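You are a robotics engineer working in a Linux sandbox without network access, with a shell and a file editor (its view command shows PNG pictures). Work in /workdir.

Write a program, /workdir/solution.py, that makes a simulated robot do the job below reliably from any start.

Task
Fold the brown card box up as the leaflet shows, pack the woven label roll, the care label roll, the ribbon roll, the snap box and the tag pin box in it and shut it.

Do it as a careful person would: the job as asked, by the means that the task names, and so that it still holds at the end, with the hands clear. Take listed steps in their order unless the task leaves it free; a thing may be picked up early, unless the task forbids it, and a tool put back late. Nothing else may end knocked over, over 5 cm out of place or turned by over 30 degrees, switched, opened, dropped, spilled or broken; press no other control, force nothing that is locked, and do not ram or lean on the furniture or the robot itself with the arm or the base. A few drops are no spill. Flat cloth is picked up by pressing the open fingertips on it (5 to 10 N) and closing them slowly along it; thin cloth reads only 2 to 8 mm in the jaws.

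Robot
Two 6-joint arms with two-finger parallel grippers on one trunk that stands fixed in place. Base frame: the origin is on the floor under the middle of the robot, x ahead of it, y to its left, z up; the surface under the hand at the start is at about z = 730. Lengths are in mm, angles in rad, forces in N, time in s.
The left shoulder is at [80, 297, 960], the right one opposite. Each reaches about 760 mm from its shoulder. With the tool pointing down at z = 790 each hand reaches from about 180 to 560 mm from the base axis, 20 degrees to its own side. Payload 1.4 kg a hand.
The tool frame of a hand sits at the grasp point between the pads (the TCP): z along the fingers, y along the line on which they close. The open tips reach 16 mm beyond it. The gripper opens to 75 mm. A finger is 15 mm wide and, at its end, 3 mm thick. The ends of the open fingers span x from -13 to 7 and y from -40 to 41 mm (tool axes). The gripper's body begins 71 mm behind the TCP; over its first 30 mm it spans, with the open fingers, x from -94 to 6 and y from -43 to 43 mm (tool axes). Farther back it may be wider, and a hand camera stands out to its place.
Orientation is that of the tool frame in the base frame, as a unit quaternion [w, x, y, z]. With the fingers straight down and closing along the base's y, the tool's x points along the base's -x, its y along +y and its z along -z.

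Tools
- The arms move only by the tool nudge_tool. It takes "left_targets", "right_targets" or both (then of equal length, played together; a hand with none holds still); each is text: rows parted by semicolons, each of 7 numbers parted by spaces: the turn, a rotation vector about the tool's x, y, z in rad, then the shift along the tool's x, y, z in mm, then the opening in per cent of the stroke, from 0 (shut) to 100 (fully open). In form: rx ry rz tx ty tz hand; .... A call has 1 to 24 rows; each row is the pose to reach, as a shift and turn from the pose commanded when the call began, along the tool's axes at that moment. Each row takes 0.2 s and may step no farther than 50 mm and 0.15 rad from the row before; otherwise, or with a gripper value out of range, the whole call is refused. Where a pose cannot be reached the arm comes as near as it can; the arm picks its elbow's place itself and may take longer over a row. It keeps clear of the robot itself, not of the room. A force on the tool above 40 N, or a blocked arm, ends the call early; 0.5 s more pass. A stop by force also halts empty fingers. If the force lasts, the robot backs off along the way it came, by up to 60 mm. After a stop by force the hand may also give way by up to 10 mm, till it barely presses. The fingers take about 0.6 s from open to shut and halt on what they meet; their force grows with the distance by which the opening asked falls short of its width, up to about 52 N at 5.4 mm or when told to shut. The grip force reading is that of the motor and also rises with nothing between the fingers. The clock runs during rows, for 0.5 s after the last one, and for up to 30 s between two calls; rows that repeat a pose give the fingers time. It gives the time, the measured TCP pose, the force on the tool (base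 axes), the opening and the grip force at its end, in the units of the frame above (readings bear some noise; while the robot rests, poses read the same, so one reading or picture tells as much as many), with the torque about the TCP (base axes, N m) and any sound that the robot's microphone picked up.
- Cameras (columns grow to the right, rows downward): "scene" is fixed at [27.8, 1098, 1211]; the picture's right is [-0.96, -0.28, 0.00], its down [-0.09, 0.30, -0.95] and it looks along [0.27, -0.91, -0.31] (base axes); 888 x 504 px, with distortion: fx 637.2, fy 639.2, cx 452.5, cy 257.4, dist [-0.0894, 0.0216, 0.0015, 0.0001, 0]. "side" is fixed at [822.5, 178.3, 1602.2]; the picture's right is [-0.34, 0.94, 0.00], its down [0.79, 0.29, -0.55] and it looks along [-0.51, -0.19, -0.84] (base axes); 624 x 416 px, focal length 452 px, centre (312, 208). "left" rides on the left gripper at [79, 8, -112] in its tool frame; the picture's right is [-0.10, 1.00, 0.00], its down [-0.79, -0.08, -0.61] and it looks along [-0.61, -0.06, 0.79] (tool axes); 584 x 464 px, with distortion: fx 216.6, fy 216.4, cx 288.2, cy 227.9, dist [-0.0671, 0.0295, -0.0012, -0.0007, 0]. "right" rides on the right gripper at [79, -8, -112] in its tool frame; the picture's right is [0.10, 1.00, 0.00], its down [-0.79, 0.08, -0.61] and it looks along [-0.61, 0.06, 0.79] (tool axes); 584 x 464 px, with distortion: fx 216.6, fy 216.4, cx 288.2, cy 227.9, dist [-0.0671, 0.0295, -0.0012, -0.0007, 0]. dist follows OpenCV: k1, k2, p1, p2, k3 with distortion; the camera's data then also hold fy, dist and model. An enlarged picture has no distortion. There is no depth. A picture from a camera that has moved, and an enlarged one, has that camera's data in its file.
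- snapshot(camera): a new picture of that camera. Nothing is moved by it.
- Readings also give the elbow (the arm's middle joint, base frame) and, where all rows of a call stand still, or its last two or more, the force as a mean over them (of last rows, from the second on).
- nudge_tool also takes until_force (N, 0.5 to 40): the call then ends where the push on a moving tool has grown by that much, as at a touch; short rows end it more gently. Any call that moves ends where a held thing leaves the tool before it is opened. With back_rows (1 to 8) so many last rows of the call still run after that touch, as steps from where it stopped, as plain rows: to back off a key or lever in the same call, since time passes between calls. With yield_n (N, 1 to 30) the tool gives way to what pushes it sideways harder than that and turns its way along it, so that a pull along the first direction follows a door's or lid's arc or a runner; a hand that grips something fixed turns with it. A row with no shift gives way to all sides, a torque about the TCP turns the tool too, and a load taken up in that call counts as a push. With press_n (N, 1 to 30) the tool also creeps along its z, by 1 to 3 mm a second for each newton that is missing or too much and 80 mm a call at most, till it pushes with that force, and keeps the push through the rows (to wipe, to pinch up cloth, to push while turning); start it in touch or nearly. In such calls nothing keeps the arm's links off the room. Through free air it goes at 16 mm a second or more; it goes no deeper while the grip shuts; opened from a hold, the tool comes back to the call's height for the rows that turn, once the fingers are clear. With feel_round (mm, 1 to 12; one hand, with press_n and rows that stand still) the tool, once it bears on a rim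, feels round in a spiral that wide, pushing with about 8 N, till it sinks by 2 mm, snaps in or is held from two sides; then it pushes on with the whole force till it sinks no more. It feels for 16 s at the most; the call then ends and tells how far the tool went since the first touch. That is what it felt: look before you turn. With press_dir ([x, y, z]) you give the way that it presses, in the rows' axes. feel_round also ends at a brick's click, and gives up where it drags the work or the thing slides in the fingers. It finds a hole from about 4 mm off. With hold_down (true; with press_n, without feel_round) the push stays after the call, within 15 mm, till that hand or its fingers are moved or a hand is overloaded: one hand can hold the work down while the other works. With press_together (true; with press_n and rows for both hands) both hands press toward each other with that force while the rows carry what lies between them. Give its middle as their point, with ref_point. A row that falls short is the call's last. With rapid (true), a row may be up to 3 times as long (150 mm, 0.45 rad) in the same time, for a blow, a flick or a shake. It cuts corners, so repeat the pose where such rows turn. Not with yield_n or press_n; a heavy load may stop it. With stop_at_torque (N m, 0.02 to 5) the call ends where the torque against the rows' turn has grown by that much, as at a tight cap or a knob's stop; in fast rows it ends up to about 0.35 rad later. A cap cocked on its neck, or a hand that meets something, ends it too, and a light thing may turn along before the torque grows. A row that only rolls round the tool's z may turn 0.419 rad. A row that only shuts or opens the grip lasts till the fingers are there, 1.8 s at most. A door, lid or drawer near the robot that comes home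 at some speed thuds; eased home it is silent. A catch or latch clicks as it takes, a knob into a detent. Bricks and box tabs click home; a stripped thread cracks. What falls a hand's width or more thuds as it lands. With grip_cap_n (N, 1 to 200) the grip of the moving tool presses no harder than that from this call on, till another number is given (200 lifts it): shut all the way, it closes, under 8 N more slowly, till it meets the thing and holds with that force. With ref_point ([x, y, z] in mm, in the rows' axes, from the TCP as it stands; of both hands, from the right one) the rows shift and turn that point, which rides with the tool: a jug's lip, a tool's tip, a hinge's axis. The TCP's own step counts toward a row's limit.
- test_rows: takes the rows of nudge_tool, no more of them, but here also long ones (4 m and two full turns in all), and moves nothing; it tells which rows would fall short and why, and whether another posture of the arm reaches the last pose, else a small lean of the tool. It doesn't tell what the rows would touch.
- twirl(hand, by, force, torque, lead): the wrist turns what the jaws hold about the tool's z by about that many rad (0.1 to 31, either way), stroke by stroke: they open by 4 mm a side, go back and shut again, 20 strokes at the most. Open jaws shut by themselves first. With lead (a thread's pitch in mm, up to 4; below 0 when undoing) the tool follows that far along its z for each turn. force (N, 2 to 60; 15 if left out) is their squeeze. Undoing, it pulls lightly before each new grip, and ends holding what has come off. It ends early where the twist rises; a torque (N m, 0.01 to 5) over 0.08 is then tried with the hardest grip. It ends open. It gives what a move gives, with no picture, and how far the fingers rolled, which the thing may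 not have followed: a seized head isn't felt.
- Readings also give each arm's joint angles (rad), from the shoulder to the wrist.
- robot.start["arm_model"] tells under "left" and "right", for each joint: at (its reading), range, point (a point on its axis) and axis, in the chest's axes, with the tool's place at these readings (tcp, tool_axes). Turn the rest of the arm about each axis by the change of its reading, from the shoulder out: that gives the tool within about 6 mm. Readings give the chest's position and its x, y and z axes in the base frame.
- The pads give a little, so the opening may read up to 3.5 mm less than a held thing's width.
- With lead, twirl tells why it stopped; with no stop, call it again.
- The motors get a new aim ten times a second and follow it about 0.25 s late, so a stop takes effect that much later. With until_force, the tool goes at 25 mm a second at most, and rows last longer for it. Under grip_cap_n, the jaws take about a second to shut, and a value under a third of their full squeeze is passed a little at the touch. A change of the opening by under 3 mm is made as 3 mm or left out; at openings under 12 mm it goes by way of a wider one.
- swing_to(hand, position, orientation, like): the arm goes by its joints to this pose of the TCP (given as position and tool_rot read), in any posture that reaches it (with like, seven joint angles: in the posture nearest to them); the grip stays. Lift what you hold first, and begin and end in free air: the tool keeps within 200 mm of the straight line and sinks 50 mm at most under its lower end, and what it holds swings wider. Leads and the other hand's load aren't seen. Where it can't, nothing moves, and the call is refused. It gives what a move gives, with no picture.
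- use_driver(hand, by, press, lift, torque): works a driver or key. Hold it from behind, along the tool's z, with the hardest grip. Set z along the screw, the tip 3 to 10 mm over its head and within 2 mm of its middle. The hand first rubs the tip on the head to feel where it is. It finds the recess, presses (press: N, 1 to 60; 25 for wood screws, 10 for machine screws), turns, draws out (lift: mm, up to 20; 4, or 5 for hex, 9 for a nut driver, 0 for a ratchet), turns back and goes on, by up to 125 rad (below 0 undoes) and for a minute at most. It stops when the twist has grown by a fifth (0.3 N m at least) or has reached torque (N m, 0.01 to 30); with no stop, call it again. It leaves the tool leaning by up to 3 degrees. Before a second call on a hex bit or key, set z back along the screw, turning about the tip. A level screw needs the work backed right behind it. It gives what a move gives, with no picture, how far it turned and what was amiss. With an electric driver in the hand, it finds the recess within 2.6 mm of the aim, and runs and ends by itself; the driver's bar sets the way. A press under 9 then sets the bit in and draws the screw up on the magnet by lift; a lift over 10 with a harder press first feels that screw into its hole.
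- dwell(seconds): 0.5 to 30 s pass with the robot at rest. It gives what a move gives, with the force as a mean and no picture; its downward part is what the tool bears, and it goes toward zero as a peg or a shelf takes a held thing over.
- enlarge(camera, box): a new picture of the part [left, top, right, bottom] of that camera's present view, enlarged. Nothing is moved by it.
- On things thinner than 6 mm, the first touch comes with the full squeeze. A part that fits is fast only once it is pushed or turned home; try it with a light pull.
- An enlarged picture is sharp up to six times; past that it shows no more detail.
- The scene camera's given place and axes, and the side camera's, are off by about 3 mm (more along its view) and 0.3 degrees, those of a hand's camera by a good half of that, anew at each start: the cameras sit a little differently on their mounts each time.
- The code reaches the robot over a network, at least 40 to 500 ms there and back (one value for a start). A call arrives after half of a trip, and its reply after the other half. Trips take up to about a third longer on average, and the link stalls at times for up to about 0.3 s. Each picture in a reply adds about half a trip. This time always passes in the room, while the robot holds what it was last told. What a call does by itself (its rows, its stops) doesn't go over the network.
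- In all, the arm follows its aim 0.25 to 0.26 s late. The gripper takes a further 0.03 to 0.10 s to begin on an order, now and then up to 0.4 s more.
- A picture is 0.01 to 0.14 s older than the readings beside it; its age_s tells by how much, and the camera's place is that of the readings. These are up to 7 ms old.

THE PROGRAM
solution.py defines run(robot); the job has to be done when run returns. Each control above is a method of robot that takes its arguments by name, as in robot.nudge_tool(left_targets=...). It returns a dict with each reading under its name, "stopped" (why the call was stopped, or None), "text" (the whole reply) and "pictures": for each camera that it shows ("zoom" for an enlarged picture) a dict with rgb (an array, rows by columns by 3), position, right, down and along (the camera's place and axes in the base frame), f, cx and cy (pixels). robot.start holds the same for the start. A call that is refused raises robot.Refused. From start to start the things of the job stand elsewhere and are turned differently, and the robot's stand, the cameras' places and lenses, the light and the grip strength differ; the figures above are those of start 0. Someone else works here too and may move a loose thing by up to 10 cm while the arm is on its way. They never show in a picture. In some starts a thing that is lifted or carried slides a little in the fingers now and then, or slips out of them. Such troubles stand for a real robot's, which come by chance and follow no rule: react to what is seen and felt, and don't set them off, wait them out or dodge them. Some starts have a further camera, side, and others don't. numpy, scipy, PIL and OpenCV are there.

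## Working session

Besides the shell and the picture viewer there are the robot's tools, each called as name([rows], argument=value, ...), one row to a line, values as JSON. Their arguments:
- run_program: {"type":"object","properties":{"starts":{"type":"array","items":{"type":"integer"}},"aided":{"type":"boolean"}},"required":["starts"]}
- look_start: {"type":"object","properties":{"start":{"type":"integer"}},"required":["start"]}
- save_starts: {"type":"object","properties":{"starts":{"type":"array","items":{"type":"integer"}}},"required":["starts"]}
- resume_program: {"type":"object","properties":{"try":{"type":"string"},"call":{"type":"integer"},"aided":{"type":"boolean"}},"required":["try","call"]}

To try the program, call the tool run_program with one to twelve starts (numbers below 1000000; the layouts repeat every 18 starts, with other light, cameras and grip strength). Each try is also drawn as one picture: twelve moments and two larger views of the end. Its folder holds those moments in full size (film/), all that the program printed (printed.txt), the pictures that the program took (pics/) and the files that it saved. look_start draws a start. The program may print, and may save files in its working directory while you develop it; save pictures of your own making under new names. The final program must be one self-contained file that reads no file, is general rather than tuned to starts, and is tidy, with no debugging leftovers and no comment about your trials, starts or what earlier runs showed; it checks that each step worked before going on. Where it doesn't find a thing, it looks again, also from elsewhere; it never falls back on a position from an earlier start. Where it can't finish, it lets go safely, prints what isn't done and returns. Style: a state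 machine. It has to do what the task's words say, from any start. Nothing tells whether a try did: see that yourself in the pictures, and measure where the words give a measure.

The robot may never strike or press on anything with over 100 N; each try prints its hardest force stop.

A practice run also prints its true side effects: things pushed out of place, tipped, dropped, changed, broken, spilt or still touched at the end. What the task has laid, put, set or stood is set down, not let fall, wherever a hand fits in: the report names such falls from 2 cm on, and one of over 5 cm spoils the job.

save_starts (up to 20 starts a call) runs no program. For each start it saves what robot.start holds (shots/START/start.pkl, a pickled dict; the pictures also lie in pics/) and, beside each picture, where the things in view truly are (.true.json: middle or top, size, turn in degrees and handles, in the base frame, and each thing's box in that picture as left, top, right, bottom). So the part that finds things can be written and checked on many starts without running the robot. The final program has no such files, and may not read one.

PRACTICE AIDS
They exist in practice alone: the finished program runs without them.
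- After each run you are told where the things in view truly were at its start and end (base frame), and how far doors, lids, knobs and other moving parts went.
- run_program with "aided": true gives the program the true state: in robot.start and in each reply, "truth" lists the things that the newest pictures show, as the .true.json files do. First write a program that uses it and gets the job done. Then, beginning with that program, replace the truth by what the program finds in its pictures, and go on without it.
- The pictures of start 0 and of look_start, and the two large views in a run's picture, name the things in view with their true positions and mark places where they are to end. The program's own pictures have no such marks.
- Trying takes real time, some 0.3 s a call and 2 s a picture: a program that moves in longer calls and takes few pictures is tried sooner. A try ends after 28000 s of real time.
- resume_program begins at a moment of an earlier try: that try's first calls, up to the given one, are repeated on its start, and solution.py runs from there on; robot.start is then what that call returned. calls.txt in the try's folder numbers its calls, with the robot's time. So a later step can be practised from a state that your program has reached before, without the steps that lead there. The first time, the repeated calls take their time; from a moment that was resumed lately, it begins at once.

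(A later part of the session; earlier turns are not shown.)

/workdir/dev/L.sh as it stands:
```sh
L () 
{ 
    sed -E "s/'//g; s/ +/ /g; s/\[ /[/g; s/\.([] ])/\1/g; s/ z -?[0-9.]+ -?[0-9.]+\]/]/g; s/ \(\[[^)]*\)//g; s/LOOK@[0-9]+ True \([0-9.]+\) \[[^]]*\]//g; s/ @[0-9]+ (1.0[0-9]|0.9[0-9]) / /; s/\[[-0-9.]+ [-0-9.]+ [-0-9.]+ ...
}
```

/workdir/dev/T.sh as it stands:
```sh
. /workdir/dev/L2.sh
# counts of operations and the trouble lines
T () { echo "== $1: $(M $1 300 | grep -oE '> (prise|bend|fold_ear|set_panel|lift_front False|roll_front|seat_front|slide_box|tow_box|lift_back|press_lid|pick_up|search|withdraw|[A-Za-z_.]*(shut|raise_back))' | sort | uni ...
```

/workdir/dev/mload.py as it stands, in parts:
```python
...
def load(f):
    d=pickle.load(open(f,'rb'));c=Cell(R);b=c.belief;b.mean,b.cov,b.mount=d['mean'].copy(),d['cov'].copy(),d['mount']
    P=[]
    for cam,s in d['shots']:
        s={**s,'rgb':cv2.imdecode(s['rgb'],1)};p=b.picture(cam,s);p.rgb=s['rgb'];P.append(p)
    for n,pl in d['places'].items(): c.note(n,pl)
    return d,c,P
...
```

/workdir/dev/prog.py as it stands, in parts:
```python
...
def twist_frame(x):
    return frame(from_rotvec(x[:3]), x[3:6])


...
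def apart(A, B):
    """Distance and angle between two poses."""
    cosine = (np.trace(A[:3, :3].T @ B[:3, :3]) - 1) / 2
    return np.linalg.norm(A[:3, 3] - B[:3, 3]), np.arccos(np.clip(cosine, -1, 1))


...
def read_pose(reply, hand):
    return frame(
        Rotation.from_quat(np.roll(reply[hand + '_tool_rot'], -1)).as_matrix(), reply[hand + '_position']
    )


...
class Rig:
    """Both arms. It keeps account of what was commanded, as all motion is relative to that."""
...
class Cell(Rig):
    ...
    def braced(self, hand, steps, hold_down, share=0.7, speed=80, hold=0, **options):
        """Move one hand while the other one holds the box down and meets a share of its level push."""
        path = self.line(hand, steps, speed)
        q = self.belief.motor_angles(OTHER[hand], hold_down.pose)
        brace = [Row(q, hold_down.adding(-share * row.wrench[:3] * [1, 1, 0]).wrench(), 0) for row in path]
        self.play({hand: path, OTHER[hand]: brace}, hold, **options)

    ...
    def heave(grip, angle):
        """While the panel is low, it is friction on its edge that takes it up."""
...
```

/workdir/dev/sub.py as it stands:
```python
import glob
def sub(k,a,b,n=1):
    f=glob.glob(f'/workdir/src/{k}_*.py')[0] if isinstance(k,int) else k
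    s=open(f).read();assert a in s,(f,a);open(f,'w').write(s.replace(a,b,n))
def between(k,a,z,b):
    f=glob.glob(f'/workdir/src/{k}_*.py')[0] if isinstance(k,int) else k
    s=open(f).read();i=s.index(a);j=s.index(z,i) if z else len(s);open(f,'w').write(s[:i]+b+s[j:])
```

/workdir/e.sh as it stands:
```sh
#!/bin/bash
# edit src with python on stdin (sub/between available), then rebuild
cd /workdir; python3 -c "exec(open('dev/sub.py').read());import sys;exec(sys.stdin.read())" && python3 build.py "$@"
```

```bash
cd /workdir && cat src/6_folding.py | tail -c +29001; cat src/8_job.py
```

```text
d,0,12),self.push(grip,90,self.bowed,300)]
            return[self.push(grip,90,88,370,0,(0,-12)),self.push(grip,90,37,370)]*shutting+steps
        def ready(grip): return self.tuck(grip,66,self.flap,30) if self.is_down else self.hold_down(grip)
        def helps(grip):
            steps=[self.tuck(grip,66,self.flap,14),self.tuck(grip,68,TUCKED),self.tuck(grip,77,TUCKED)]
            return[ready(grip).adding(counter)]+steps*shutting
        leans=(-0.3,0,0.3);swept=cell.obstacles({'back':91,'lid':66 if shutting else 15},FRONT_WALL+('flap',))
        workers=cell.options(grips((-60,-30,0,30,60),leans),pushes,grip_cost,cell.obstacles(skip=COVER),alone=int(shutting))
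        worker,helper,_=cell.team(workers,cell.options(grips((-40,-20,0,20,40),leans),helps,grip_cost,swept))
        hand,grip,hold=worker.hand,worker.choice,helper.choice
        cell.travel({hand:self.push(grip,self.back,self.lid,0,25).up(70),OTHER[hand]:ready(hold).up(55)});cell.look(*HANDS)
        cell.descend(hand,[self.push(grip,self.back,self.lid,0,gap).up(8*self.is_down) for gap in(20,4)],ready(hold))
        if not self.is_down: cell.braced(hand,self.rise(grip),self.hold_down(hold),1.8)
        return hand,grip,hold
    def raise_back(self):
        """Stand the back wall up. It leans out again until the lid holds it."""
        cell=self.cell;hand,grip,hold=self.take_up(False);cell.stay(hand,5)
        clear=self.push(grip,44,8,0,22)
        cell.braced(hand,[self.push(grip,70,8,150),self.push(grip,50,6,0),clear,clear.up(70)],self.hold_down(hold),1.8,100)
        cell.let_go(OTHER[hand]);cell.belief.expect('back',46,4);cell.belief.expect('lid',1,3)
    def shut(self):
        """Push the lid over, bend its flap in behind the front wall, and press it home."""
        cell=self.cell;belief=cell.belief;hand,grip,hold=self.take_up(True);helper=OTHER[hand]
        for first,last,share,press in((self.bowed,30,1.2,20),(max(34,self.bowed),50,1,15)):
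            if first<last:
                way=[self.push(grip,90,lid,345) for lid in np.linspace(first,last,6)]
                cell.braced(hand,way,self.hold_down(hold,press),share,60)
        if not self.is_down:
            cell.move(helper,[self.hold_down(hold,2),self.hold_down(hold).up(8),self.tuck(hold,66,self.flap,30)])
        inward=belief.crease('back')[:3,0];ways={hand:-UP,helper:inward};extra=dict.fromkeys(HANDS,0)
        def steer(lids,flaps,tries,moment=320):
            """Both hands go on together, and each makes up for its lag."""
            for attempt in range(tries):
                steps={hand:[self.push(grip,90,lid,moment).adding(-extra[hand]*UP) for lid in lids]}
                if flaps:
                    steps[helper]=[self.tuck(hold,*angles).adding(extra[helper]*inward) for angles in zip(lids,flaps)]
                    steps[hand]=[push.adding(-0.8*(tuck.force@inward)*inward) for push,tuck in zip(*steps.values())]
                cell.move_both({side:way[-1:] if attempt else way for side,way in steps.items()},50,hold=1)
                lags={side:(way[-1].point-cell.reached(side,way[-1]))@ways[side] for side,way in steps.items()}
                if max(map(abs,lags.values()))<2.5: break
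                for side,lag in lags.items(): extra[side]=np.clip(extra[side]+np.clip(0.3*lag,-2.5,2.5),-5,6)
        if not self.is_down:
            steer((54,58,62,66),None,3);belief.expect('back',90.5,1);belief.expect('lid',66,4)
            cell.settle_on([cell.snapshot(helper)],0.2)
            cell.move(helper,[self.tuck(hold,66,self.flap,gap) for gap in(14,3)],60)
            steer([66]*4,[*np.linspace(self.flap,100,4)],2);steer((67,68),(110,TUCKED),3)
        else: steer((69,69,69),(85,100,TUCKED),5,0)
        steer((74,77,79),[TUCKED]*3,2)
        away=[self.tuck(hold,79,95,8),self.tuck(hold,75,90,20),self.tuck(hold,75,90,40).up(40)]
        pushes=[self.push(grip,90,lid,340,0,(0,-down)) for lid,down in((80,1),(84,4),(91,9))]
        cell.move_both({helper:away,hand:pushes},50,hold=5)
        free=Step(frame(p=4*belief.crease('back')[:3,0])@cell.aim(hand))
        cell.move(hand,[free,free.back(20),free.back(90)],50)
        for name,angle in(('back',88),('lid',92),('flap',87)): belief.expect(name,angle,2)
"§ The job"
class GiveUp(Exception):
    """A step has failed too often."""
WINDOWS={**dict.fromkeys(SIDES,(83,125)),**dict.fromkeys(EARS[:2],(80,110)),**dict.fromkeys(EARS[2:],(86,125)),**dict.fromkeys(WINGS,(87,125)),'flap':(50,150)}
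"# Where the box lies for each stage: its least x, its least distance from the table's edge, how far it lies to the side that its front faces, and by how many degrees its lid is turned away from the robot. Panels on the robot's side need table under their edges."
STAGES={'near side':(400,172,25,4),'walls':(372,48,42,5),'front':(374,55,12,4),'near wing':(395,108,105,15),'cover':(382,55,92,-3),'contents':(380,70,25,4)}
class Job:
    """The state machine. Each state makes one move, checks its outcome and names the state to go on with."""
    def __init__(self,robot):
        self.cell=Cell(robot);self.belief=self.cell.belief
        self.tries=Counter();self.prised=set();self.in_doubt=();self.stage=None;self.state=self.survey
    def run(self):
        shaken=False
        while self.state:
            try:
                if shaken: self.recover()
                shaken=False;self.state=self.state()
            except Trouble as trouble:
                print(f'{self.state.__name__}: {trouble}');shaken=True
                self.attempt('get past '+self.state.__name__,16)
    def attempt(self,what,limit):
        """Count a try at something. Later tries choose more freely among the ways to do it."""
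        self.cell.variety=min(12,5*self.tries[what]);self.tries[what]+=1
        if self.tries[what]>limit: raise GiveUp(f'could not {what}')
    def recover(self):
        self.cell.withdraw()
        if self.state!=self.survey and not self.cell.hold: self.check_creases()
    def work_on(self,*creases):
        """Mark creases as unknown until they have been measured again."""
        self.in_doubt=creases
    def check_creases(self):
        self.cell.observe(*self.in_doubt);self.in_doubt=()
    def is_set(self,name): return WINDOWS[name][0]<=self.belief.angle(name)<=WINDOWS[name][1]
    def nearest_first(self,names): return sorted(names,key=lambda name:self.belief.crease(name)[0,3])
    def work_pose(self,stage):
        """Where the box is to lie for a stage, turned the way that is nearer to how it lies now."""
        cell=self.cell;least_x,from_edge,y,turn=STAGES[stage];x=max(least_x,cell.near_edge+from_edge)
        if np.cos(self.belief.part('box')[2])<0: return np.array([x,y,np.radians(180+turn)])
        return np.array([x,min(-y,cell.left_bound-290),np.radians(-turn)])
    def position(self,stage):
        """Bring the box to its place for a stage. Once there, it may drift farther while the work goes well."""
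        goal=self.work_pose(stage);leeway=1.7 if stage==self.stage and not self.cell.variety else 1
        for _ in range(5):
            x,y,turn=self.belief.part('box')-goal;near=stage.startswith('near')
            if -13*(1 if near else leeway)<x<(12+18*near)*leeway and abs(y)<20*leeway and abs(wrap(turn))<0.1*leeway: break
            if self.make_room([goal],CLEAR-12): continue
            (tow_box if self.belief.angle('front')>80 else slide_box)(self.cell,goal);self.cell.observe();leeway*=1.15
        self.stage=stage
    def zone(self,goals):
        """Points on the table that the box covers on its way to some poses."""
        start=self.belief.part('box');points=fold_points(panel_frames(self.belief.angles()),FACE_PANEL,FACE_POINT)[::2]
        changes=[np.r_[goal[:2]-start[:2],wrap(goal[2]-start[2])] for goal in goals]
        poses=[start+t*change for change in changes for t in np.linspace(0,1,6)]
        return np.vstack([apply(box_frame(pose),points)[:,:2] for pose in poses or[start]])
    def in_the_way(self,goals,margin):
        zone=self.zone(goals);gaps={name:cdist([place[:2,3]],zone).min() for name,place in self.cell.items.items()}
        return sorted((name for name in gaps if gaps[name]<margin),key=lambda name:-self.cell.items[name][0,3])
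    def make_room(self,goals,margin):
        """Move one item that is in the way to a free spot. Returns whether there was any."""
        names=self.in_the_way(goals,margin)
        if names: self.attempt(f'move the {names[0]} aside',7);self.set_aside(names[0],self.zone(goals))
        return bool(names)
    def spare_places(self,name,origin,zone):
        folded={**dict.fromkeys(CREASES,90),'back':46,'lid':0,'flap':65}
        later=apply(box_frame(self.work_pose('contents'))@inverse(self.belief.box()),self.belief.standing(folded))
        return spare_places(self.cell,name,origin[:2,3],zone,np.r_[later,self.cell.obstacles(skip=[name,*NAMES])])
    def set_aside(self,name,zone):
        spare=self.spare_places(name,self.cell.items[name],zone);hold,_=plan_hold(self.cell,name,spare)
        if hold is None: raise Trouble(f'no way to move the {name} was found')
        set_down(self.cell,pick_up(self.cell,hold),spare)
    def tend_items(self):
        """Set down an item that a trouble has left in a hand, and look for those that are lost."""
        cell=self.cell
        if cell.hold and is_held(cell,cell.hold):
            hold=cell.hold;start=cell.aim(hold.hand)@inverse(hold.at(frame(),0).pose)
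            fits_in=self.state==self.pack and best_place(cell,hold,None)[0]>-3 and self.tries['get past pack']%3
            set_down(cell,start,None if fits_in else self.spare_places(hold.name,start,self.zone([self.work_pose('contents')])))
        cell.hold=None;lost=[name for name in ITEMS if name not in cell.places()]
        if lost and(missing:=search(cell,lost)): raise Trouble(f'the {missing[0]} was not found')
    def survey(self):
        """Find the blank and the items, and learn the arms' errors from views of the blank."""
        cell,belief=self.cell,self.belief;self.attempt('find the box and the items',4)
        pictures=[cell.snapshot(camera) for camera in('scene',*HANDS)]
        belief.forget();belief.expect('box',belief.locate(pictures)[0],[25,25,0.1])
        for picture in pictures: belief.align(picture)
        if not cell.calibrate(): return self.survey
        cell.travel(dict.fromkeys(HANDS));cell.call('dwell',seconds=0.5);pictures=pictures[1:]+[cell.snapshot(hand) for hand in HANDS]
        edges=[edge for picture in pictures if(edge:=find_table_edge(belief,picture))]
        if not edges: raise Trouble("the table's edge was not seen")
        cell.near_edge=np.median(edges);blank=apply(belief.box(),RIM_POINT)
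        self.tend_items();items=np.array([place[:2,3] for place in cell.items.values()])
        cell.far_bound=max(items[:,0].max()+45,630)
        cell.right_bound=min(items[:,1].min(),-360)-70;cell.left_bound=max(items[:,1].max()+60,blank[:,1].max()+20,230)
        return self.clear
    def clear(self):
        """Move items that lie where the blank is to be folded."""
        self.tend_items()
        return self.clear if self.make_room([self.work_pose('near side'),self.work_pose('walls')],CLEAR) else self.sides
    def raise_leaf(self,name,final,stage):
        self.attempt(f'fold the {name}',10);self.tend_items();self.position(stage);self.work_on(*(NAMES[i] for i in CARRIED[name]))
        if self.belief.angle(name)>=20 or name in self.prised:
            self.prised.discard(name);bend(self.cell,name,final);self.check_creases();return
        if not prise(self.cell,name): self.check_creases()
        if self.belief.angle(name)>4.5: self.prised.add(name)
        self.work_on()
    def sides(self):
        for name,stage in zip(self.nearest_first(SIDES),('near side','walls')):
            if not self.is_set(name): self.raise_leaf(name,170,stage);return self.sides
        return self.ears
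    def ears(self):
        """Turn the four ears in, and leave the sides upright."""
        for name in EARS[::-1]:
            if not self.is_set(name) and self.tries[f'fold the {name}']<4:
                self.attempt(f'fold the {name}',4);self.position('walls');self.work_on(*(NAMES[i] for i in CARRIED[PANELS[name].parent]))
                fold_ear(self.cell,name,158 if 'front' in name else 161);self.check_creases()
                return self.ears
        for name in SIDES:
            if not 85<self.belief.angle(name)<96 and not self.tries[f'right the {name}']:
                self.attempt(f'right the {name}',3);self.work_on(name);set_panel(self.cell,name,95,90);self.check_creases()
                return self.ears
        return self.front
    def front(self):
        """Raise the front wall, and roll it over the ears until its tabs click."""
        cell,belief=self.cell,self.belief;self.attempt('lock the front wall',12);self.position('front');self.work_on(*FRONT_WALL)
        if belief.angle('front')<20: lift_front(cell,False);lift_front(cell,True)
        elif belief.angle('front')<=80 or not cell.clicks: roll_front(cell)
        self.check_creases()
        if belief.angle('front')<=80: return self.front
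        self.work_on('front');seat_front(cell);self.check_creases();self.tries['seat the front wall']+=1
        is_locked=belief.angle('front')>80 and(cell.clicks or self.tries['seat the front wall']>2)
        return self.cover if is_locked else self.front
    def cover(self):
        """Crease the lid's wings and its flap."""
        for name,final,stage in zip((*self.nearest_first(WINGS),'flap'),(170,170,125),('near wing','cover','cover')):
            if not self.is_set(name): self.raise_leaf(name,final,stage);return self.cover
        return self.back
    def back(self):
        angle=self.belief.angle('back')
        if angle>38: return self.pack
        self.attempt('raise the back wall',7);self.position('contents');self.work_on('back','lid')
        if angle<15: lift_back(self.cell)
        else: Lid(self.cell).raise_back()
        self.check_creases()
        return self.back
    def pack(self):
        """Put the next item in its slot, by way of a nearer spot if need be, and look into the box."""
        cell=self.cell;self.tend_items()
        name=next((name for name in ITEMS if name not in cell.packed or not fits(name,cell.packed[name])),None)
        if name is None: return self.shut
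        self.attempt(f'pack the {name}',9);self.position('contents');hold,slack=plan_hold(cell,name)
        tries=self.tries[f'pack the {name}']
        if slack<(2 if tries==1 else -3) and name in cell.items and tries%3: self.set_aside(name,self.zone([]));return self.pack
        if hold is None: raise Trouble(f'no way to pack the {name} was found')
        set_down(cell,pick_up(cell,hold),None);self.check_contents()
        return self.pack
    def check_contents(self):
        cell=self.cell;names=list(cell.packed);pictures=cell.observe()
        finds=[spot_items(cell,picture,names,self.belief.box()[:3,3],(110,110)) for picture in pictures]
        for name in names:
            cell.forget(name);seen=[found[name] for found in finds if name in found]
            if seen: cell.note(name,max(seen,key=lambda find:find[0])[1])
    def gape(self): return 180-self.belief.angle('back')-self.belief.angle('lid')
    def shut(self):
        self.attempt('shut the lid',8)
        if self.gape()>50: self.position('contents')
        self.work_on('back','lid','flap')
        if self.gape()<12: press_lid(self.cell)
        else: Lid(self.cell).shut()
        return self.check
    def check(self):
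        """Let the card settle with the hands off, and see that the lid has stayed down."""
        self.cell.travel(dict.fromkeys(HANDS));self.cell.call('dwell',seconds=5);self.check_creases()
        if self.gape()>(3 if self.tries['shut the lid']<3 else 6) or self.belief.angle('flap')<75: return self.shut
        self.cell.travel(dict.fromkeys(HANDS))
        return None
    def abandon(self,reason):
        """Let go safely and tell what is left to do."""
        with suppress(Trouble): self.cell.withdraw()
        with suppress(Trouble):
            if self.cell.hold: self.tend_items()
        with suppress(Trouble): self.cell.travel(dict.fromkeys(HANDS))
        unpacked=', '.join(name for name in ITEMS if name not in self.cell.packed) or 'nothing'
        print(f'Not done: {reason} (state {self.state.__name__}). The box is not shut. Still to pack: {unpacked}.')
def run(robot):
    job=Job(robot)
    try: job.run()
    except GiveUp as reason: job.abandon(reason)
    else: print('The box is folded, packed and shut.')
```

```bash
cd /workdir && cat dev/tail.py && cat dev/L2.sh && . dev/T.sh && M runs/117_start47 260 | tail -40
```

```text
exec(open('/workdir/dev/hooks.py').read())
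import pickle,functools,traceback
TRUE={'front wall':'front','wall top':'top','inner wall':'inner','back wall':'back','right lid wing':'right wing','left lid wing':'left wing','lid flap':'flap'}
AB=lambda n:''.join(w[0] for w in n.split()) if ' ' in n else n
OFFS=[];TRUTH={};COUNT=[0];SHARES=[]
class Stop(BaseException): pass
_call=Rig.call
def call(s,name,**a):
    COUNT[0]+=1;r=_call(s,name,**a)
    if 'blocked' in str(r.get('stopped')):
        h='left' if 'left' in r['stopped'] else 'right';note('BLOCK',(100*(solve_arm(h,s.command_for(h,s.wanted[h]))-s.joints(h))).round(),(100*(s.wanted[h].q-s.joints(h))).round())
    if name=='nudge_tool':
        for h in HANDS:
            if h+'_targets' in a and np.abs(s.wanted[h].wrench).max()>8:
                v=np.array(a[h+'_targets'].split(';')[-1].split(),float);T=s.commanded[h]@twist_frame(v);q=solve_arm(h,T)
                if q is not None: OFFS.append(np.r_[COUNT[0],'blocked' in str(r.get('stopped')) and h in r['stopped'],q-s.joints(h),apart(T,read_pose(r,h)),r[h+'_contact_force'],s.wanted[h].wrench[:3]])
    if r.get('stopped'): note('STOP@%d'%COUNT[0],str(r['stopped'])[:40])
    if 'heard' in r['text']: note('@%d'%COUNT[0],*re.findall('heard:.*',r['text']))
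    if 'short by' in r['text']: note('SHORT@%d'%COUNT[0],max(map(float,re.findall(r'short by ([\d.]+) mm',r['text'])),default=0))
    if name=='snapshot':
        for t in r.get('truth') or[]:
            n=t['name']
            if n=='brown card box': TRUTH['box']=(COUNT[0],np.r_[t['centre'][:2],np.radians(t['yaw'])])
            elif 'now' in t and n.startswith('brown'): TRUTH[TRUE.get(n[15:],n[15:])]=(COUNT[0],t['now'])
            elif n in ITEMS: TRUTH[n]=(COUNT[0],np.r_[t['centre'],t['yaw'],t['tilt']])
    return r
Rig.call=call
def fresh(): return{k:v for k,(n,v) in TRUTH.items() if n>=COUNT[0]-1}
_picture=Belief.picture
def picture(s,camera,shot):
    p=_picture(s,camera,shot);p.shot=shot;return p
Belief.picture=picture
around(Belief,'align',lambda r,b,p:note(p.camera[0]+'%.2f'%SHARES[-1]))
around(Belief,'fit',lambda r,*a:SHARES.append(r))
def boxerr(b):
    t=fresh().get('box')
    return None if t is None else np.r_[b.part('box')[:2]-t[:2],np.degrees(wrap(b.part('box')[2]-t[2]))]
def dump(kind,s,pictures,**k):
    b=s.belief;shots=[(p.camera,{**p.shot,'rgb':cv2.imencode('.png',np.ascontiguousarray(p.shot['rgb']))[1]}) for p in pictures]
    return dict(kind=kind,mean=b.mean.copy(),cov=b.cov.copy(),mount=b.mount,shots=shots,truth=fresh(),places=s.places(),**k)
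_settle=Cell.settle_on;INSIDE=[0]
def settle_on(s,pictures,*a,**k):
    if INSIDE[0]: return _settle(s,pictures,*a,**k)
    d=dump('look',s,pictures);SHARES.clear();r=_settle(s,pictures,*a,**k);e=boxerr(s.belief)
    if not r or len(SHARES)>1 or e is not None and np.abs(e).max()>6: note('LOOK@%d'%COUNT[0],r,tuple(SHARES),e);pickle.dump(d,open('l%04d.pkl'%COUNT[0],'wb'))
    return r
Cell.settle_on=settle_on
_measure=Cell.measure;SHOWN={}
def measure(s,pictures,creases):
    b=s.belief;d=dump('measure',s,pictures,creases=creases);pickle.dump(d,open('m%04d.pkl'%COUNT[0],'wb'));t=fresh();SHARES.clear()
    if 'truth' in OPT:
        for k in CREASES:
            if k in t: b.expect(k,t[k],1.5)
    INSIDE[0]=1
    try: r=_measure(s,pictures,creases)
    finally: INSIDE[0]=0
    flush();e=boxerr(b);A=b.angles()
    note('  @%d'%COUNT[0],'' if r else 'FAIL','%.2f'%SHARES[-1],'%.0f,%.0f,%.0f'%(*b.part('box')[:2],np.degrees(b.part('box')[2])),'' if e is None or np.abs(e).max()<5 else e)
    for k in CREASES:
        if k in creases or k in t and abs(t[k]-A[k])>5 or abs(t.get(k,A[k])-SHOWN.get(k,0))>4: note(AB(k)+'=%.0f'%A[k]+('/%.0f'%t[k] if k in t else ''));SHOWN[k]=t.get(k,A[k])
    return r
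Cell.measure=measure
_spot=spot_items
def spot_items(cell,p,names,middle,half):
    r=_spot(cell,p,names,middle,half);t=fresh();bad=False
    for n in names:
        if n in r and n in t:
            e=r[n][1][:2,3]-t[n][:2];dy=0 if ITEMS[n].is_round else np.degrees(wrap(2*(yaw_of(r[n][1])-np.radians(t[n][3]))))/2
            if np.abs(e).max()>8 or abs(dy)>7: note('ITEM@%d'%COUNT[0],AB(n),r[n][0],e,dy)
        elif n not in r and half[0]<200: note('MISS@%d'%COUNT[0],AB(n))
    pickle.dump(dump('items',cell,[p],names=names,middle=middle,half=half),open('i%04d.pkl'%COUNT[0],'wb'))
    return r
Cell.note=(lambda f:lambda s,n,p:(f(s,n,p),n in s.packed and np.abs(s.packed[n][:2,3]-SHOWN.get(n,999)).max()>3 and(note(AB(n),s.packed[n][:2,3].round()),SHOWN.update({n:s.packed[n][:2,3]}))))(Cell.note)
KEYS='commanded heading adrift near_edge far_bound right_bound left_bound items packed variety'.split()
def save(j,name):
    c=j.cell;d={k:getattr(c,k) for k in KEYS};r={k:v for k,v in c.reply.items() if k.startswith(HANDS) or k=='t'}
    d.update(clicks=c.clicks,wanted={h:tuple(w) for h,w in c.wanted.items()},hold=c.hold and tuple(c.hold),reply=r,mean=c.belief.mean,cov=c.belief.cov,mount=c.belief.mount,tries=dict(j.tries),prised=j.prised,in_doubt=j.in_doubt,stage=j.stage,state=name,count=COUNT[0])
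    pickle.dump(d,open('s%04d.pkl'%COUNT[0],'wb'))
def state(name):
    f=getattr(Job,name)
    @functools.wraps(f)
    def g(j):
        flush();save(j,name);note('[%d]'%COUNT[0])
        if name==OPT.get('until') or COUNT[0]>int(OPT.get('calls',1500)): raise Stop
        try: return f(j)
        finally: flush()
    setattr(Job,name,g)
for _n in'survey clear sides ears front cover back pack shut check'.split(): state(_n)
if 'extra' in OPT: exec(open('/workdir/dev/'+OPT['extra']).read())
def run(robot):
    d=pickle.load(open(OPT['resume'],'rb')) if 'resume' in OPT else None
    if d:
        class Proxy:
            start=pickle.load(open('/workdir/shots/0/start.pkl','rb'))
            def __getattr__(s,k): return getattr(robot,k)
        j=Job(Proxy());c=j.cell;b=c.belief
        for k in KEYS+['reply']: setattr(c,k,d[k])
        c.wanted={h:Row(*w) for h,w in d['wanted'].items()};c.hold=d['hold'] and Hold(*d['hold']);b.mean,b.cov,b.mount=d['mean'],d['cov'],d['mount']
        j.tries=Counter(d['tries']);j.prised=d['prised'];j.in_doubt=d['in_doubt'];j.stage=d.get('stage');c.clicks=d.get('clicks',0);j.state=getattr(j,d['state']);COUNT[0]=d['count'];SHOWN.update(b.angles())
    else: j=Job(robot)
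    try: j.run();flush();print('DONE',COUNT[0],j.cell.reply.get('t'))
    except GiveUp as e: flush();j.abandon(e)
    except Stop: flush();print('stopped at',COUNT[0])
    except Exception: flush();print(''.join(traceback.format_exc().splitlines(True)[-10:]))
    np.save('offs.npy',np.array(OFFS));print(' '*2500)
_prise=prise;_pl=Rig.play;INP=[0]
def prise(cell,name):
    INP[0]=1
    try: return _prise(cell,name)
    finally: INP[0]=0
def play_(s,paths,*a,**k):
    _pl(s,paths,*a,**k)
    if INP[0]:
        for h in paths:
            if s.wanted[h].wrench[2]<-5: note('(%.1f z%.0f w%.0f)'%(np.degrees(s.pose(h)[2,1]-s.aim(h)[2,1])*np.sign(s.aim(h)[:3,1]@(s.aim(h)[:3,3]-s.belief.box()@[0,0,0,1]@np.eye(4)[:,:3])),tip_of(s.pose(h))[2]-tip_of(s.aim(h))[2],s.opening(h)))
Rig.play=play_
if 'trace' in OPT:
    WATCH=OPT['trace'].split(',');_play=Rig.play
    def play(s,paths,*a,**k):
        n=int(OPT.get('split',999));m=max(map(len,paths.values()))
        if m>n and any(s.aim(h)[2,3]<TABLE+60 and s.belief.true_pose(h,paths[h][-1].q)[2,3]<TABLE+60 for h in paths):
            play(s,{h:p[:n] for h,p in paths.items()},**k);return play(s,{h:p[n:] or p[-1:] for h,p in paths.items()},*a,**k)
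        _play(s,paths,*a,**k);low=[h for h in paths if s.pose(h)[2,3]<TABLE+int(OPT.get('low',85))]
        if not low or COUNT[0]<int(OPT.get('from',0)): return
        flush();Bi=inverse(s.belief.box());n=COUNT[0];s.call('snapshot',camera=OPT.get('cam',low[0]));t=fresh()
        f=lambda v:','.join('%.0f'%x for x in v)
        print('   %d'%n,*['%s=%.0f'%(w,v) for w in WATCH for k,v in t.items() if AB(k)==w],*['| %s %s want %s w%.0f g%.0f F%s m%s'%(h[0],f(apply(Bi,tip_of(s.pose(h)))),f(apply(Bi,tip_of(s.aim(h)))),s.opening(h),s.reply[h+'_grip_force'],f(Bi[:3,:3]@s.wanted[h].wrench[:3]),f(Bi[:3,:3]@s.reply[h+'_contact_force'])) for h in low[:int(OPT.get('hands',1))]])
    Rig.play=play

if 'run_x' in globals(): run=run_x
around(None,'find_table_edge',lambda r,*a:note('edge',r))
. /workdir/dev/L.sh
M () { L $1 400 | sed -E 's/\(-?[0-9.]+ z-?[0-9]+ w([0-9]+)\)/\1/g; s/stopped in row ([0-9]+) \(([lr])[a-z]* hand\): /r\1\2 /g; s/\(the readings are.*//; s/ +/ /g' | cut -c1-${2:-210}; }
[216]> fold_ear right back ear 161 L s25 (R,0.4,14.7) R s25 gap32 378,-44,-8 rs=67/68 rfe=-9/-10 rbe=85/86
[231]> fold_ear right back ear 161 L s25 (R,0.4,14.7) R s25 gap37 377,-43,-8 rs=68/68 rfe=-9/-10 rbe=86/87
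[246]> fold_ear right back ear 161 L s25 (R,0.4,14.7) R s25 gap40 378,-44,-8 rs=67/67 rfe=-9/-10 rbe=86/87
[261]> fold_ear left front ear 158 R s2 (R,0.8,19.3) L s25 gap58 376,-44,-8 ls=79 lfe=94/94 lbe=93/94
[277]> fold_ear right front ear 158 R s23 (R,0,15.1) L s25 gap77 377,-42,-7 rs=66/66 rfe=88/88 rbe=86/87
[292]> set_panel right side 95 R s23 (0,-0.5,1,0) @302 FAIL 0.34 377,-40,-7 rs=44/84 @306 FAIL 0.28 377,-40,-7 rs=125/84
ears: the box was not recognised
> withdraw @311 FAIL 0.47 377,-39,-7 rs=64/84 377,-39,-7 rs=83/84
[315]> set_panel left side 95 R s25 (0,0.25,-1,0) 379,-44,-7 ls=89
[325]> slide_box R s25 ((0,-140),right,0,0,9) L s25 ((0,200),left,0,0,9) gap132 374,-13,-4 
> lift_front False R s25 (0,0,-1,0) L s24 gap48
> lift_front True R s25 (0,0,-1,0) L s13 gap30 373,-12,-4 front=25/32 top=32/29 inner=4/3
[362]> roll_front R s25 (0,0,-1,0) L s9 gap25 STOP@374 r3r the held @380 heard: click, click 374,-11,-4 rs=91 lfe=90 front=87/89 top=127/83 inner=51/96
> seat_front R s25 (0,0,1) 375,-12,-3 front=89/89 top=88/90 inner=91/89
[400]hold ribbon roll spot (left,31,5.76) s14
> pick_up (ribbon roll,left,31,5.76) ITEM@403 rr 2.17 [-3 14] 0 ITEM@405 rr 2.04 [-5 14] 0
> set_down way n8 zmax34 s25 to [587 187 730]
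> tow_box R s25 (0,0,1,0) 395,-108,-15 
> prise left wing L s25 (0,0,-1,0) 75 75 58 58 57 75 57 56 55 = True
[444]> bend left wing 170 L s25 (-26,0.15,1,0.12) R s17 gap46 BLOCK [-2 -6 -7 -14 0 2] [-0 -0 0 -1 -0 1] STOP@451 r17l the arm w
cover: stopped: r17l the arm was blocked (hand on something outside); the commanded pose is now the measured one
> withdraw 391,-108,-15 lw=11/8
[460]> prise left wing L s25 (-13,0,-1,0) 74 74 54 52 50 74 49 48 47 = True
[475]> bend left wing 170 L s25 (-26,0.15,1,0.2) R s18 gap46 BLOCK [-2 -5 -7 -14 0 2] [0 -0 0 -1 -0 1] STOP@482 r17l the arm w
cover: stopped: r17l the arm was blocked (hand on something outside); the commanded pose is now the measured one
> withdraw 387,-105,-15 lw=13/12
[491]> prise left wing L s25 (-13,0,-1,0) 75 74 57 57 54 75 55 55 52 = True
[506]> bend left wing 170 L s25 (-26,0.15,1,0.2) R s19 gap32 BLOCK [-2 -5 -6 -14 -0 2] [0 0 0 -1 -1 0] STOP@513 r17l the arm w
cover: stopped: r17l the arm was blocked (hand on something outside); the commanded pose is now the measured one
> withdraw 383,-102,-15 lw=19/16
[522]> prise left wing L s25 (0,0,-1,0) 75 74 55 52 48 74 48 46 44 = True
[537]> bend left wing 170 L s23 (-13,0.15,1,0.2) R s19 gap30 BLOCK [-2 -5 -6 -14 1 2] [0 0 1 -1 -0 0] STOP@544 r17l the arm w
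cover: stopped: r17l the arm was blocked (hand on something outside); the commanded pose is now the measured one
> withdraw 379,-100,-16 lw=19/18
[553]> tow_box R s25 (-30,-0.25,1,0) 393,-105,-15 
> prise left wing L s25 (-13,0,-1,0) 75 75 56 56 50 74 51 50 46 = True
[581]> bend left wing 170 L s21 (-26,0,1,0.2) R s17 gap38 BLOCK [-2 -4 -5 -15 -0 2] [0 1 1 -1 -2 0] STOP@588 r17l the arm w
cover: stopped: r17l the arm was blocked (hand on something outside); the commanded pose is now the measured one
> withdraw 388,-102,-16 lw=22/22
[597]Not done: could not fold the left wing (state cover) The box is not shut Still to pack: woven label roll, care label roll, ribbon roll, snap box, tag pin box.
```

```bash
cd /workdir && ls runs/117_start47 | head -30; grep -n -E '^ *(449|450|451|452) ' runs/117_start47/calls.txt | cut -c1-2500
```

```text
calls.txt
film
film.png
i0033.pkl
i0403.pkl
i0405.pkl
l0092.pkl
l0137.pkl
l0148.pkl
l0180.pkl
l0195.pkl
l0249.pkl
l0295.pkl
l0347.pkl
l0365.pkl
l0448.pkl
l0479.pkl
l0510.pkl
l0541.pkl
l0585.pkl
m0044.pkl
m0074.pkl
m0107.pkl
m0119.pkl
m0133.pkl
m0145.pkl
m0177.pkl
m0192.pkl
m0207.pkl
m0211.pkl
449:449 777.0 s nudge_tool
450:450 778.6 s nudge_tool
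451:451 783.1 s nudge_tool
452:452 784.1 s nudge_tool
```

```bash
cd /workdir && python3 - <<'E'
import numpy as np,glob
np.set_printoptions(precision=2,suppress=True,linewidth=200)
A=[]
for f in sorted(glob.glob('runs/1[01][0-9]_*/offs.npy')):
    a=np.load(f)
    if len(a)==0: continue
    for r in a:
        if r[1]: print(f[5:-9],int(r[0]),r[2:8],r[8:10],r[10:13],r[13:16])
    A.append(a)
A=np.vstack(A);ok=A[A[:,1]==0]
print(len(ok),np.percentile(ok[:,8],[50,90,99,100]),np.percentile(ok[:,9],[50,90,99,100]))
E
```

```text
3215 [ 62.91  98.78 115.16 123.32] [0.15 0.28 0.36 0.85]
```

```bash
cd /workdir && grep -oE '> [a-z_]+ [a-z ]+|BLOCK.{0,90}' runs/*/printed.txt | grep -B1 BLOCK | grep -v '^--' | sed -E 's/runs\///; s/\/printed.txt//; s/ +/ /g; s/stopped in row//' | paste - - | sed -E 's/\t[^:]*:/ /' | cut -c1-170 | tail -40; grep -h 'arm was blocked' runs/*/printed.txt | sed -E 's/.*(the arm was blocked[^;]*);.*/\1/' | cut -c1-120| sort | uniq -c | sort -rn | head
```

```text
071_start4:> bend flap  BLOCK [ 4. 11. 9. 26. -9. 2.] [ 3. -2. 1. 8. -3. -0.] STOP@473  11 (left hand
072_start0:> bend right wing  BLOCK [ 3. 15. 10. 17. 8. -3.] [-1. 0. 0. -1. 2. -1.] STOP@368  7 (left hand)
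072_start0:> bend right wing  BLOCK [ 2. 16. 10. 17. 5. 1.] [-1. 1. -0. -1. 1. 0.] STOP@393  3 (left hand)
072_start11:> fold_ear left back ear  BLOCK [17. -2. 1. 8. -2. -0.] [14. 1. -1. 6. 4. -1.] STOP@222  1 (left hand)
072_start11:BLOCK [ 0. 0. -0. 0. 0. 0.] [ 0. -0. 0. -0. 0. 0.] STOP@223  2 (left hand) > bend right wing 
072_start7:BLOCK [ 2. 16. 10. 16. 6. -1.] [-1. 1. -0. -2. 1. -0.] STOP@368  7 (left hand) > bend right wing 
072_start7:BLOCK [ 2. 17. 9. 17. 3. -1.] [-1. 1. -1. -1. 1. -0.] STOP@392  7 (left hand) > bend right wing 
072_start7:BLOCK [ 2. 16. 9. 17. 9. -5.] [-1. 1. -1. -1. 2. 0.] STOP@417  7 (left hand) > bend right wing 
072_start7:BLOCK [ 2. 16. 9. 17. 8. -3.] [-1. 1. -1. -1. 0. -1.] STOP@441  7 (left hand) > bend right side 
073_start15:BLOCK [ 1. 16. 11. 15. 15. -5.] [ 1. 0. 1. -1. 3. -0.] STOP@141  1 (left hand) > bend right side 
075_start1:BLOCK [ -7. 24. 7. -31. -0. -2.] [ -6. 16. 4. -20. 0. -0.] STOP@3  3 ( BLOCK [ -7. 32. 15. -46. 0. -1.] [ -6. 24. 12. -35. -1. -0.] STOP@8  6 (
075_start1:BLOCK [ -7. 42. 31. -74. -2. -2.] [ -6. 34. 27. -63. -1. -1.] STOP@13  4  BLOCK [ -7. 40. 23. -62. -2. -2.] [ -6. 32. 19. -50. -0. -0.] STOP@18  10
075_start1:BLOCK [ -7. 39. 21. -59. -2. -2.] [ -6. 32. 18. -48. -1. -0.] STOP@23  9  BLOCK [ -7. 43. 30. -72. -2. -2.] [ -6. 35. 26. -61. -1. -0.] STOP@28  6 
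075_start1:BLOCK [ -7. 41. 24. -63. -2. -2.] [ -6. 33. 21. -52. -0. -0.] STOP@33  10 BLOCK [ -7. 43. 27. -68. -2. -2.] [ -6. 35. 24. -57. -1. -0.] STOP@38  7 
075_start1:BLOCK [ -7. 45. 34. -78. -2. -2.] [ -6. 37. 31. -67. -1. -0.] STOP@43  7  BLOCK [ -6. 38. 19. -56. -2. -2.] [ -6. 31. 15. -45. -1. -0.] STOP@47  6 
075_start1:BLOCK [ -7. 38. 20. -57. -2. -2.] [ -6. 31. 17. -46. -0. -0.] STOP@52  8  > bend left wing 
103_start11:BLOCK [ -2. -6. -7. -14. 0. 2.] [ 0. -1. -0. -1. -0. 0.] STOP@366  17 (lef > bend left wing 
103_start11:BLOCK [ -2. -5. -6. -15. 0. 2.] [-0. -0. 1. -2. -2. 0.] STOP@397  17 (lef > bend left wing 
109_start29:BLOCK [ -2. -6. -6. -14. 1. 2.] [ 0. -0. 0. -2. 0. 1.] STOP@449  17 (lef > bend left wing 
109_start29:BLOCK [ -2. -5. -6. -15. 0. 2.] [ 0. -0. 1. -2. -1. 1.] STOP@480  17 (lef > bend left side 
117_start47:BLOCK [ -3. -6. -5. -11. 5. -4.] [ 0. -1. -0. -2. -2. 1.] STOP@65  17 (left > bend left side 
117_start47:BLOCK [-4. 5. -8. -7. 2. -5.] [-1. 2. -5. -2. -1. -1.] STOP@98  2 (left hand): > bend left wing 
117_start47:BLOCK [ -2. -6. -7. -14. 0. 2.] [-0. -0. 0. -1. -0. 1.] STOP@451  17 (lef > bend left wing 
117_start47:BLOCK [ -2. -5. -7. -14. 0. 2.] [ 0. -0. 0. -1. -0. 1.] STOP@482  17 (lef > bend left wing 
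117_start47:BLOCK [ -2. -5. -6. -14. -0. 2.] [ 0. 0. 0. -1. -1. 0.] STOP@513  17 (lef > bend left wing 
117_start47:BLOCK [ -2. -5. -6. -14. 1. 2.] [ 0. 0. 1. -1. -0. 0.] STOP@544  17 (lef > bend left wing 
117_start47:BLOCK [ -2. -4. -5. -15. -0. 2.] [ 0. 1. 1. -1. -2. 0.] STOP@588  17 (lef > bend right wing 
117_start49:BLOCK [ -2. -5. -7. -14. -0. 2.] [ 0. -0. -0. -1. 0. 1.] STOP@434  17 (rig > bend right wing 
117_start49:BLOCK [ -2. -5. -7. -14. -1. 2.] [ 0. -0. 0. -1. 0. 0.] STOP@465  17 (rig	
     32 the arm was blocked (hand on something outside)
     11 the arm was blocked
      1 the arm was blocked (forearm on the other arm)
      1 the arm was blocked (forearm on something outside)
```

```bash
cd /workdir && cat > dev/x_blk.py <<'E'
_c2=Rig.call
def call2(s,name,**a):
    r=_c2(s,name,**a)
    if name=='nudge_tool' and COUNT[0]>=449:
        h='left';rows=a.get(h+'_targets','').split(';');v=np.array(rows[-1].split(),float)
        if len(v):
            T=s.commanded[h]@twist_frame(v[:6])
            print(COUNT[0],len(rows),'last',v.round(2),'lead',np.round(apart(T,read_pose(r,h)),2),'lagvec',(T[:3,3]-read_pose(r,h)[:3,3]).round(),'F',r[h+'_contact_force'],'T',r[h+'_ft_torque'],r['stopped'])
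        if r['stopped']: print(r['text'][:1200])
    return r
Rig.call=call2
E
python3 build.py dev resume=/workdir/runs/117_start47/s0444.pkl calls=450 extra=x_blk.py
```

```text
3418 lines; long: [1087, 1215, 2702, 3001]
```

resume_program(try="117_start47", call=444, aided=true)

```text
start 47: the program ran to its end; ended at 795 s after 16 calls; force stops 0; side effects: none; picture: runs/118_start47/film.png
truly, at the start (base frame, mm): brown card box middle [371.0, 11.0, 731.0], turned -30.0 degrees; woven label roll middle [589.0, -211.0, 739.0], turned 108.0 degrees; brown card box inside top [372.0, 13.0, 733.0], turned -30.0 degrees; care label roll middle [623.0, -112.0, 740.0], turned -11.0 degrees; ribbon roll middle [588.0, 33.0, 738.0], turned -110.0 degrees; snap box middle [656.0, 255.0, 740.0], turned 94.0 degrees; tag pin box middle [681.0, 131.0, 740.0], turned -29.0 degrees; thread reel middle [365.0, 520.0, 757.0], turned 90.0 degrees; spare label bundle middle [285.0, 522.0, 742.0], turned -84.0 degrees; brown card box right front ear middle [429.0, -128.0, 731.0], turned to -0.0 degrees (shut 90.0, open 0.0); brown card box inner wall middle [301.0, -110.0, 731.0], turned to 0.0 degrees (shut 90.0, open 0.0); brown card box wall top middle [314.0, -88.0, 731.0], turned to -0.0 degrees (shut 90.0, open 0.0); brown card box front wall middle [327.0, -66.0, 731.0], turned to -0.0 degrees (shut 90.0, open 0.0); small square tray middle [320.0, 410.0, 741.0], turned -90.0 degrees; brown card box right side middle [475.0, -48.0, 731.0], turned to 0.0 degrees (shut 90.0, open 0.0); folded yellow t-shirt middle [525.0, 450.0, 761.0], turned -89.0 degrees
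truly, at the end (base frame, mm): brown card box middle [391.0, -111.0, 732.0], turned -17.0 degrees; woven label roll middle [589.0, -211.0, 739.0], turned 108.0 degrees; brown card box inside top [391.0, -109.0, 733.0], turned -17.0 degrees; care label roll middle [623.0, -112.0, 740.0], turned -11.0 degrees; ribbon roll middle [595.0, 176.0, 738.0], turned -80.0 degrees; snap box middle [656.0, 255.0, 740.0], turned 94.0 degrees; tag pin box middle [681.0, 131.0, 740.0], turned -29.0 degrees; brown card box wall top middle [372.0, -172.0, 777.0], turned to 89.1 degrees (shut 90.0, open 0.0); brown card box inner wall middle [373.0, -168.0, 755.0], turned to 90.0 degrees (shut 90.0, open 0.0); brown card box front wall middle [371.0, -175.0, 754.0], turned to 89.3 degrees (shut 90.0, open 0.0); brown card box right front ear middle [437.0, -191.0, 754.0], turned to 89.6 degrees (shut 90.0, open 0.0); brown card box left front ear middle [308.0, -152.0, 754.0], turned to 89.6 degrees (shut 90.0, open 0.0); brown card box right side middle [483.0, -139.0, 754.0], turned to 90.0 degrees (shut 90.0, open 0.0); brown card box left lid wing middle [337.0, 89.0, 734.0], turned to 8.2 degrees (shut 90.0, open 0.0); brown card box lid flap middle [463.0, 131.0, 732.0], turned to 0.3 degrees (shut 90.0, open 0.0); brown card box left side middle [298.0, -83.0, 754.0], turned to 90.7 degrees (shut 90.0, open 0.0)
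truly, parts that move: brown card box right front ear turns from 90 (shut) to 0 (open) degrees: -0 at the start, -25.4 to 160.4 on the way, 89.6 at the end; brown card box inner wall turns from 90 (shut) to 0 (open) degrees: 0 at the start, -0.5 to 111.5 on the way, 90 at the end; brown card box wall top turns from 90 (shut) to 0 (open) degrees: -0 at the start, -0.5 to 98.8 on the way, 89.1 at the end; brown card box front wall turns from 90 (shut) to 0 (open) degrees: -0 at the start, -0.2 to 90.8 on the way, 89.3 at the end; brown card box right side turns from 90 (shut) to 0 (open) degrees: 0 at the start, 0 to 148.4 on the way, 90 at the end; brown card box lid turns from 90 (shut) to 0 (open) degrees: -0 at the start, -0.2 to 1.7 on the way, 0 at the end; brown card box back wall turns from 90 (shut) to 0 (open) degrees: -0 at the start, -1 to 6 on the way, -0 at the end; brown card box left lid wing turns from 90 (shut) to 0 (open) degrees: 0 at the start, 0 to 23.8 on the way, 8.2 at the end
```

```bash
cd /workdir && d=$(ls -d runs/118*); cut -c1-420 $d/printed.txt | head -50
```

```text
[444]
449 11 last [ -0.   -0.    0.  -18.   24.6  59.4 100. ] lead [8.9 0. ] lagvec [-5.  5. -5.] F [-0.1, -1.3, 1.2] T [0.07, 0.04, 0.03] None
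450 5 last [ -0.   -0.    0.   -9.7  12.4  13.8 100. ] lead [23.7  0.1] lagvec [-11.  13. -16.] F [-0.7, 0.2, 6.2] T [0.11, 0.21, 0.03] None
451 17 last [   0.3    0.1   -0.    18.4 -105.6  -62.9  100. ] lead [84.7  0.3] lagvec [ 65. -18.  51.] F [-0.2, -0.1, -0.2] T [-0.01, 0.03, 0.01] stopped in row 17 (left hand): the arm was blocked (hand on something outside); the commanded pose is now the measured one
t: 783.2
left_position: [362.0, 94.1, 772.2]
left_tool_rot: [-0.006, -0.601, 0.789, -0.127]
left_contact_force: [-0.2, -0.1, -0.2]
left_ft_torque: [-0.01, 0.03, 0.01]
left_gripper_width: 75.0
left_grip_force: 0.1
left_joint angles: [0.419, 0.483, 0.0, 2.215, 0.223, 1.438, 1.737]
left_elbow: [190.4, 242.1, 1193.9]
right_position: [456.9, -11.3, 748.3]
right_tool_rot: [0.05, -0.287, 0.945, 0.149]
right_contact_force: [2.7, 0.7, 2.2]
right_ft_torque: [0.0, 0.02, -0.01]
right_gripper_width: 0.0
right_grip_force: 30.8
right_joint angles: [0.543, 1.107, 0.0, 1.073, 0.787, 1.307, -0.023]
right_elbow: [279.1, -167.9, 1078.1]
left joints allow a turn about the tool's z of: [4.014, -0.175]
right joints allow a turn about the tool's z of: [2.094, -2.094]
chest position: [-0.1, 0.3, 960.1]
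chest axes: [[1.0, 0.0, 0.0], [0.0, 1.0, 0.0], [0.0, 0.0, 1.0]]
stops so far: 3
stopped in row 17 (left hand): the arm was blocked (hand on something outside); the commanded pose is now the measured one
> bend left wing 170 L s25 (-26,0.15,1,0.12) R s17 ([459 -6 748 z 0.0 0.3],4) gap46 LOOK@448 True (1) [1.1 7.5 1.8] BLOCK [ -2.  -6.  -6. -14.  -0.   2.] [-0. -1.  0. -1. -0.  0.] STOP@451 stopped in row 17 (left hand): the arm w
cover: stopped: stopped in row 17 (left hand): the arm was blocked (hand on something outside); the commanded pose is now the measured one
452 2 last [ -0.   -0.   -0.   -0.2   0.7   0.1 100. ] lead [0.3 0. ] lagvec [-0.  0. -0.] F [-1.5, 0.6, -0.7] T [0.01, -0.04, 0.02] None
453 11 last [   0.     0.     0.    10.3  -20.9 -100.   100. ] lead [8.2 0. ] lagvec [0. 0. 8.] F [-0.3, -0.5, -2.0] T [-0.06, -0.01, 0.03] None
457 11 last [ -0.3   0.    1.3   0.5 -44.9 -37.8   0. ] lead [5.2 0.1] lagvec [-3.  2. -4.] F [-3.6, 2.2, -1.5] T [-0.05, -0.02, 0.02] None
458 1 last [ 0.  0. -0.  0.  0.  0.  0.] lead [4.3 0. ] lagvec [ 0. -1. -4.] F [-3.8, 2.0, -1.2] T [-0.03, -0.01, 0.02] None
> withdraw
  @460  0.99 391,-107,-15  lw=11/8
[460]
stopped at 460
                                                                                                                                                                                                                                                                                                                                                                                                                                    
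```

```bash
cd /workdir && ./e.sh dev resume=/workdir/runs/117_start47/s0444.pkl calls=450 extra=x_blk.py <<'EOF'
sub(6,"        cell.braced(hand,shove+[heave(grip,angle) for angle in np.arange(first,36,2.5)],hold_down,speed=30)\n","        for steps in(shove[:2],shove[2:]+[heave(grip,angle) for angle in np.arange(first,36,2.5)]):\n            cell.braced(hand,steps,hold_down,speed=30)\n")
EOF
```

```text
3417 lines; long: [1087, 1215, 2701, 3000]
```

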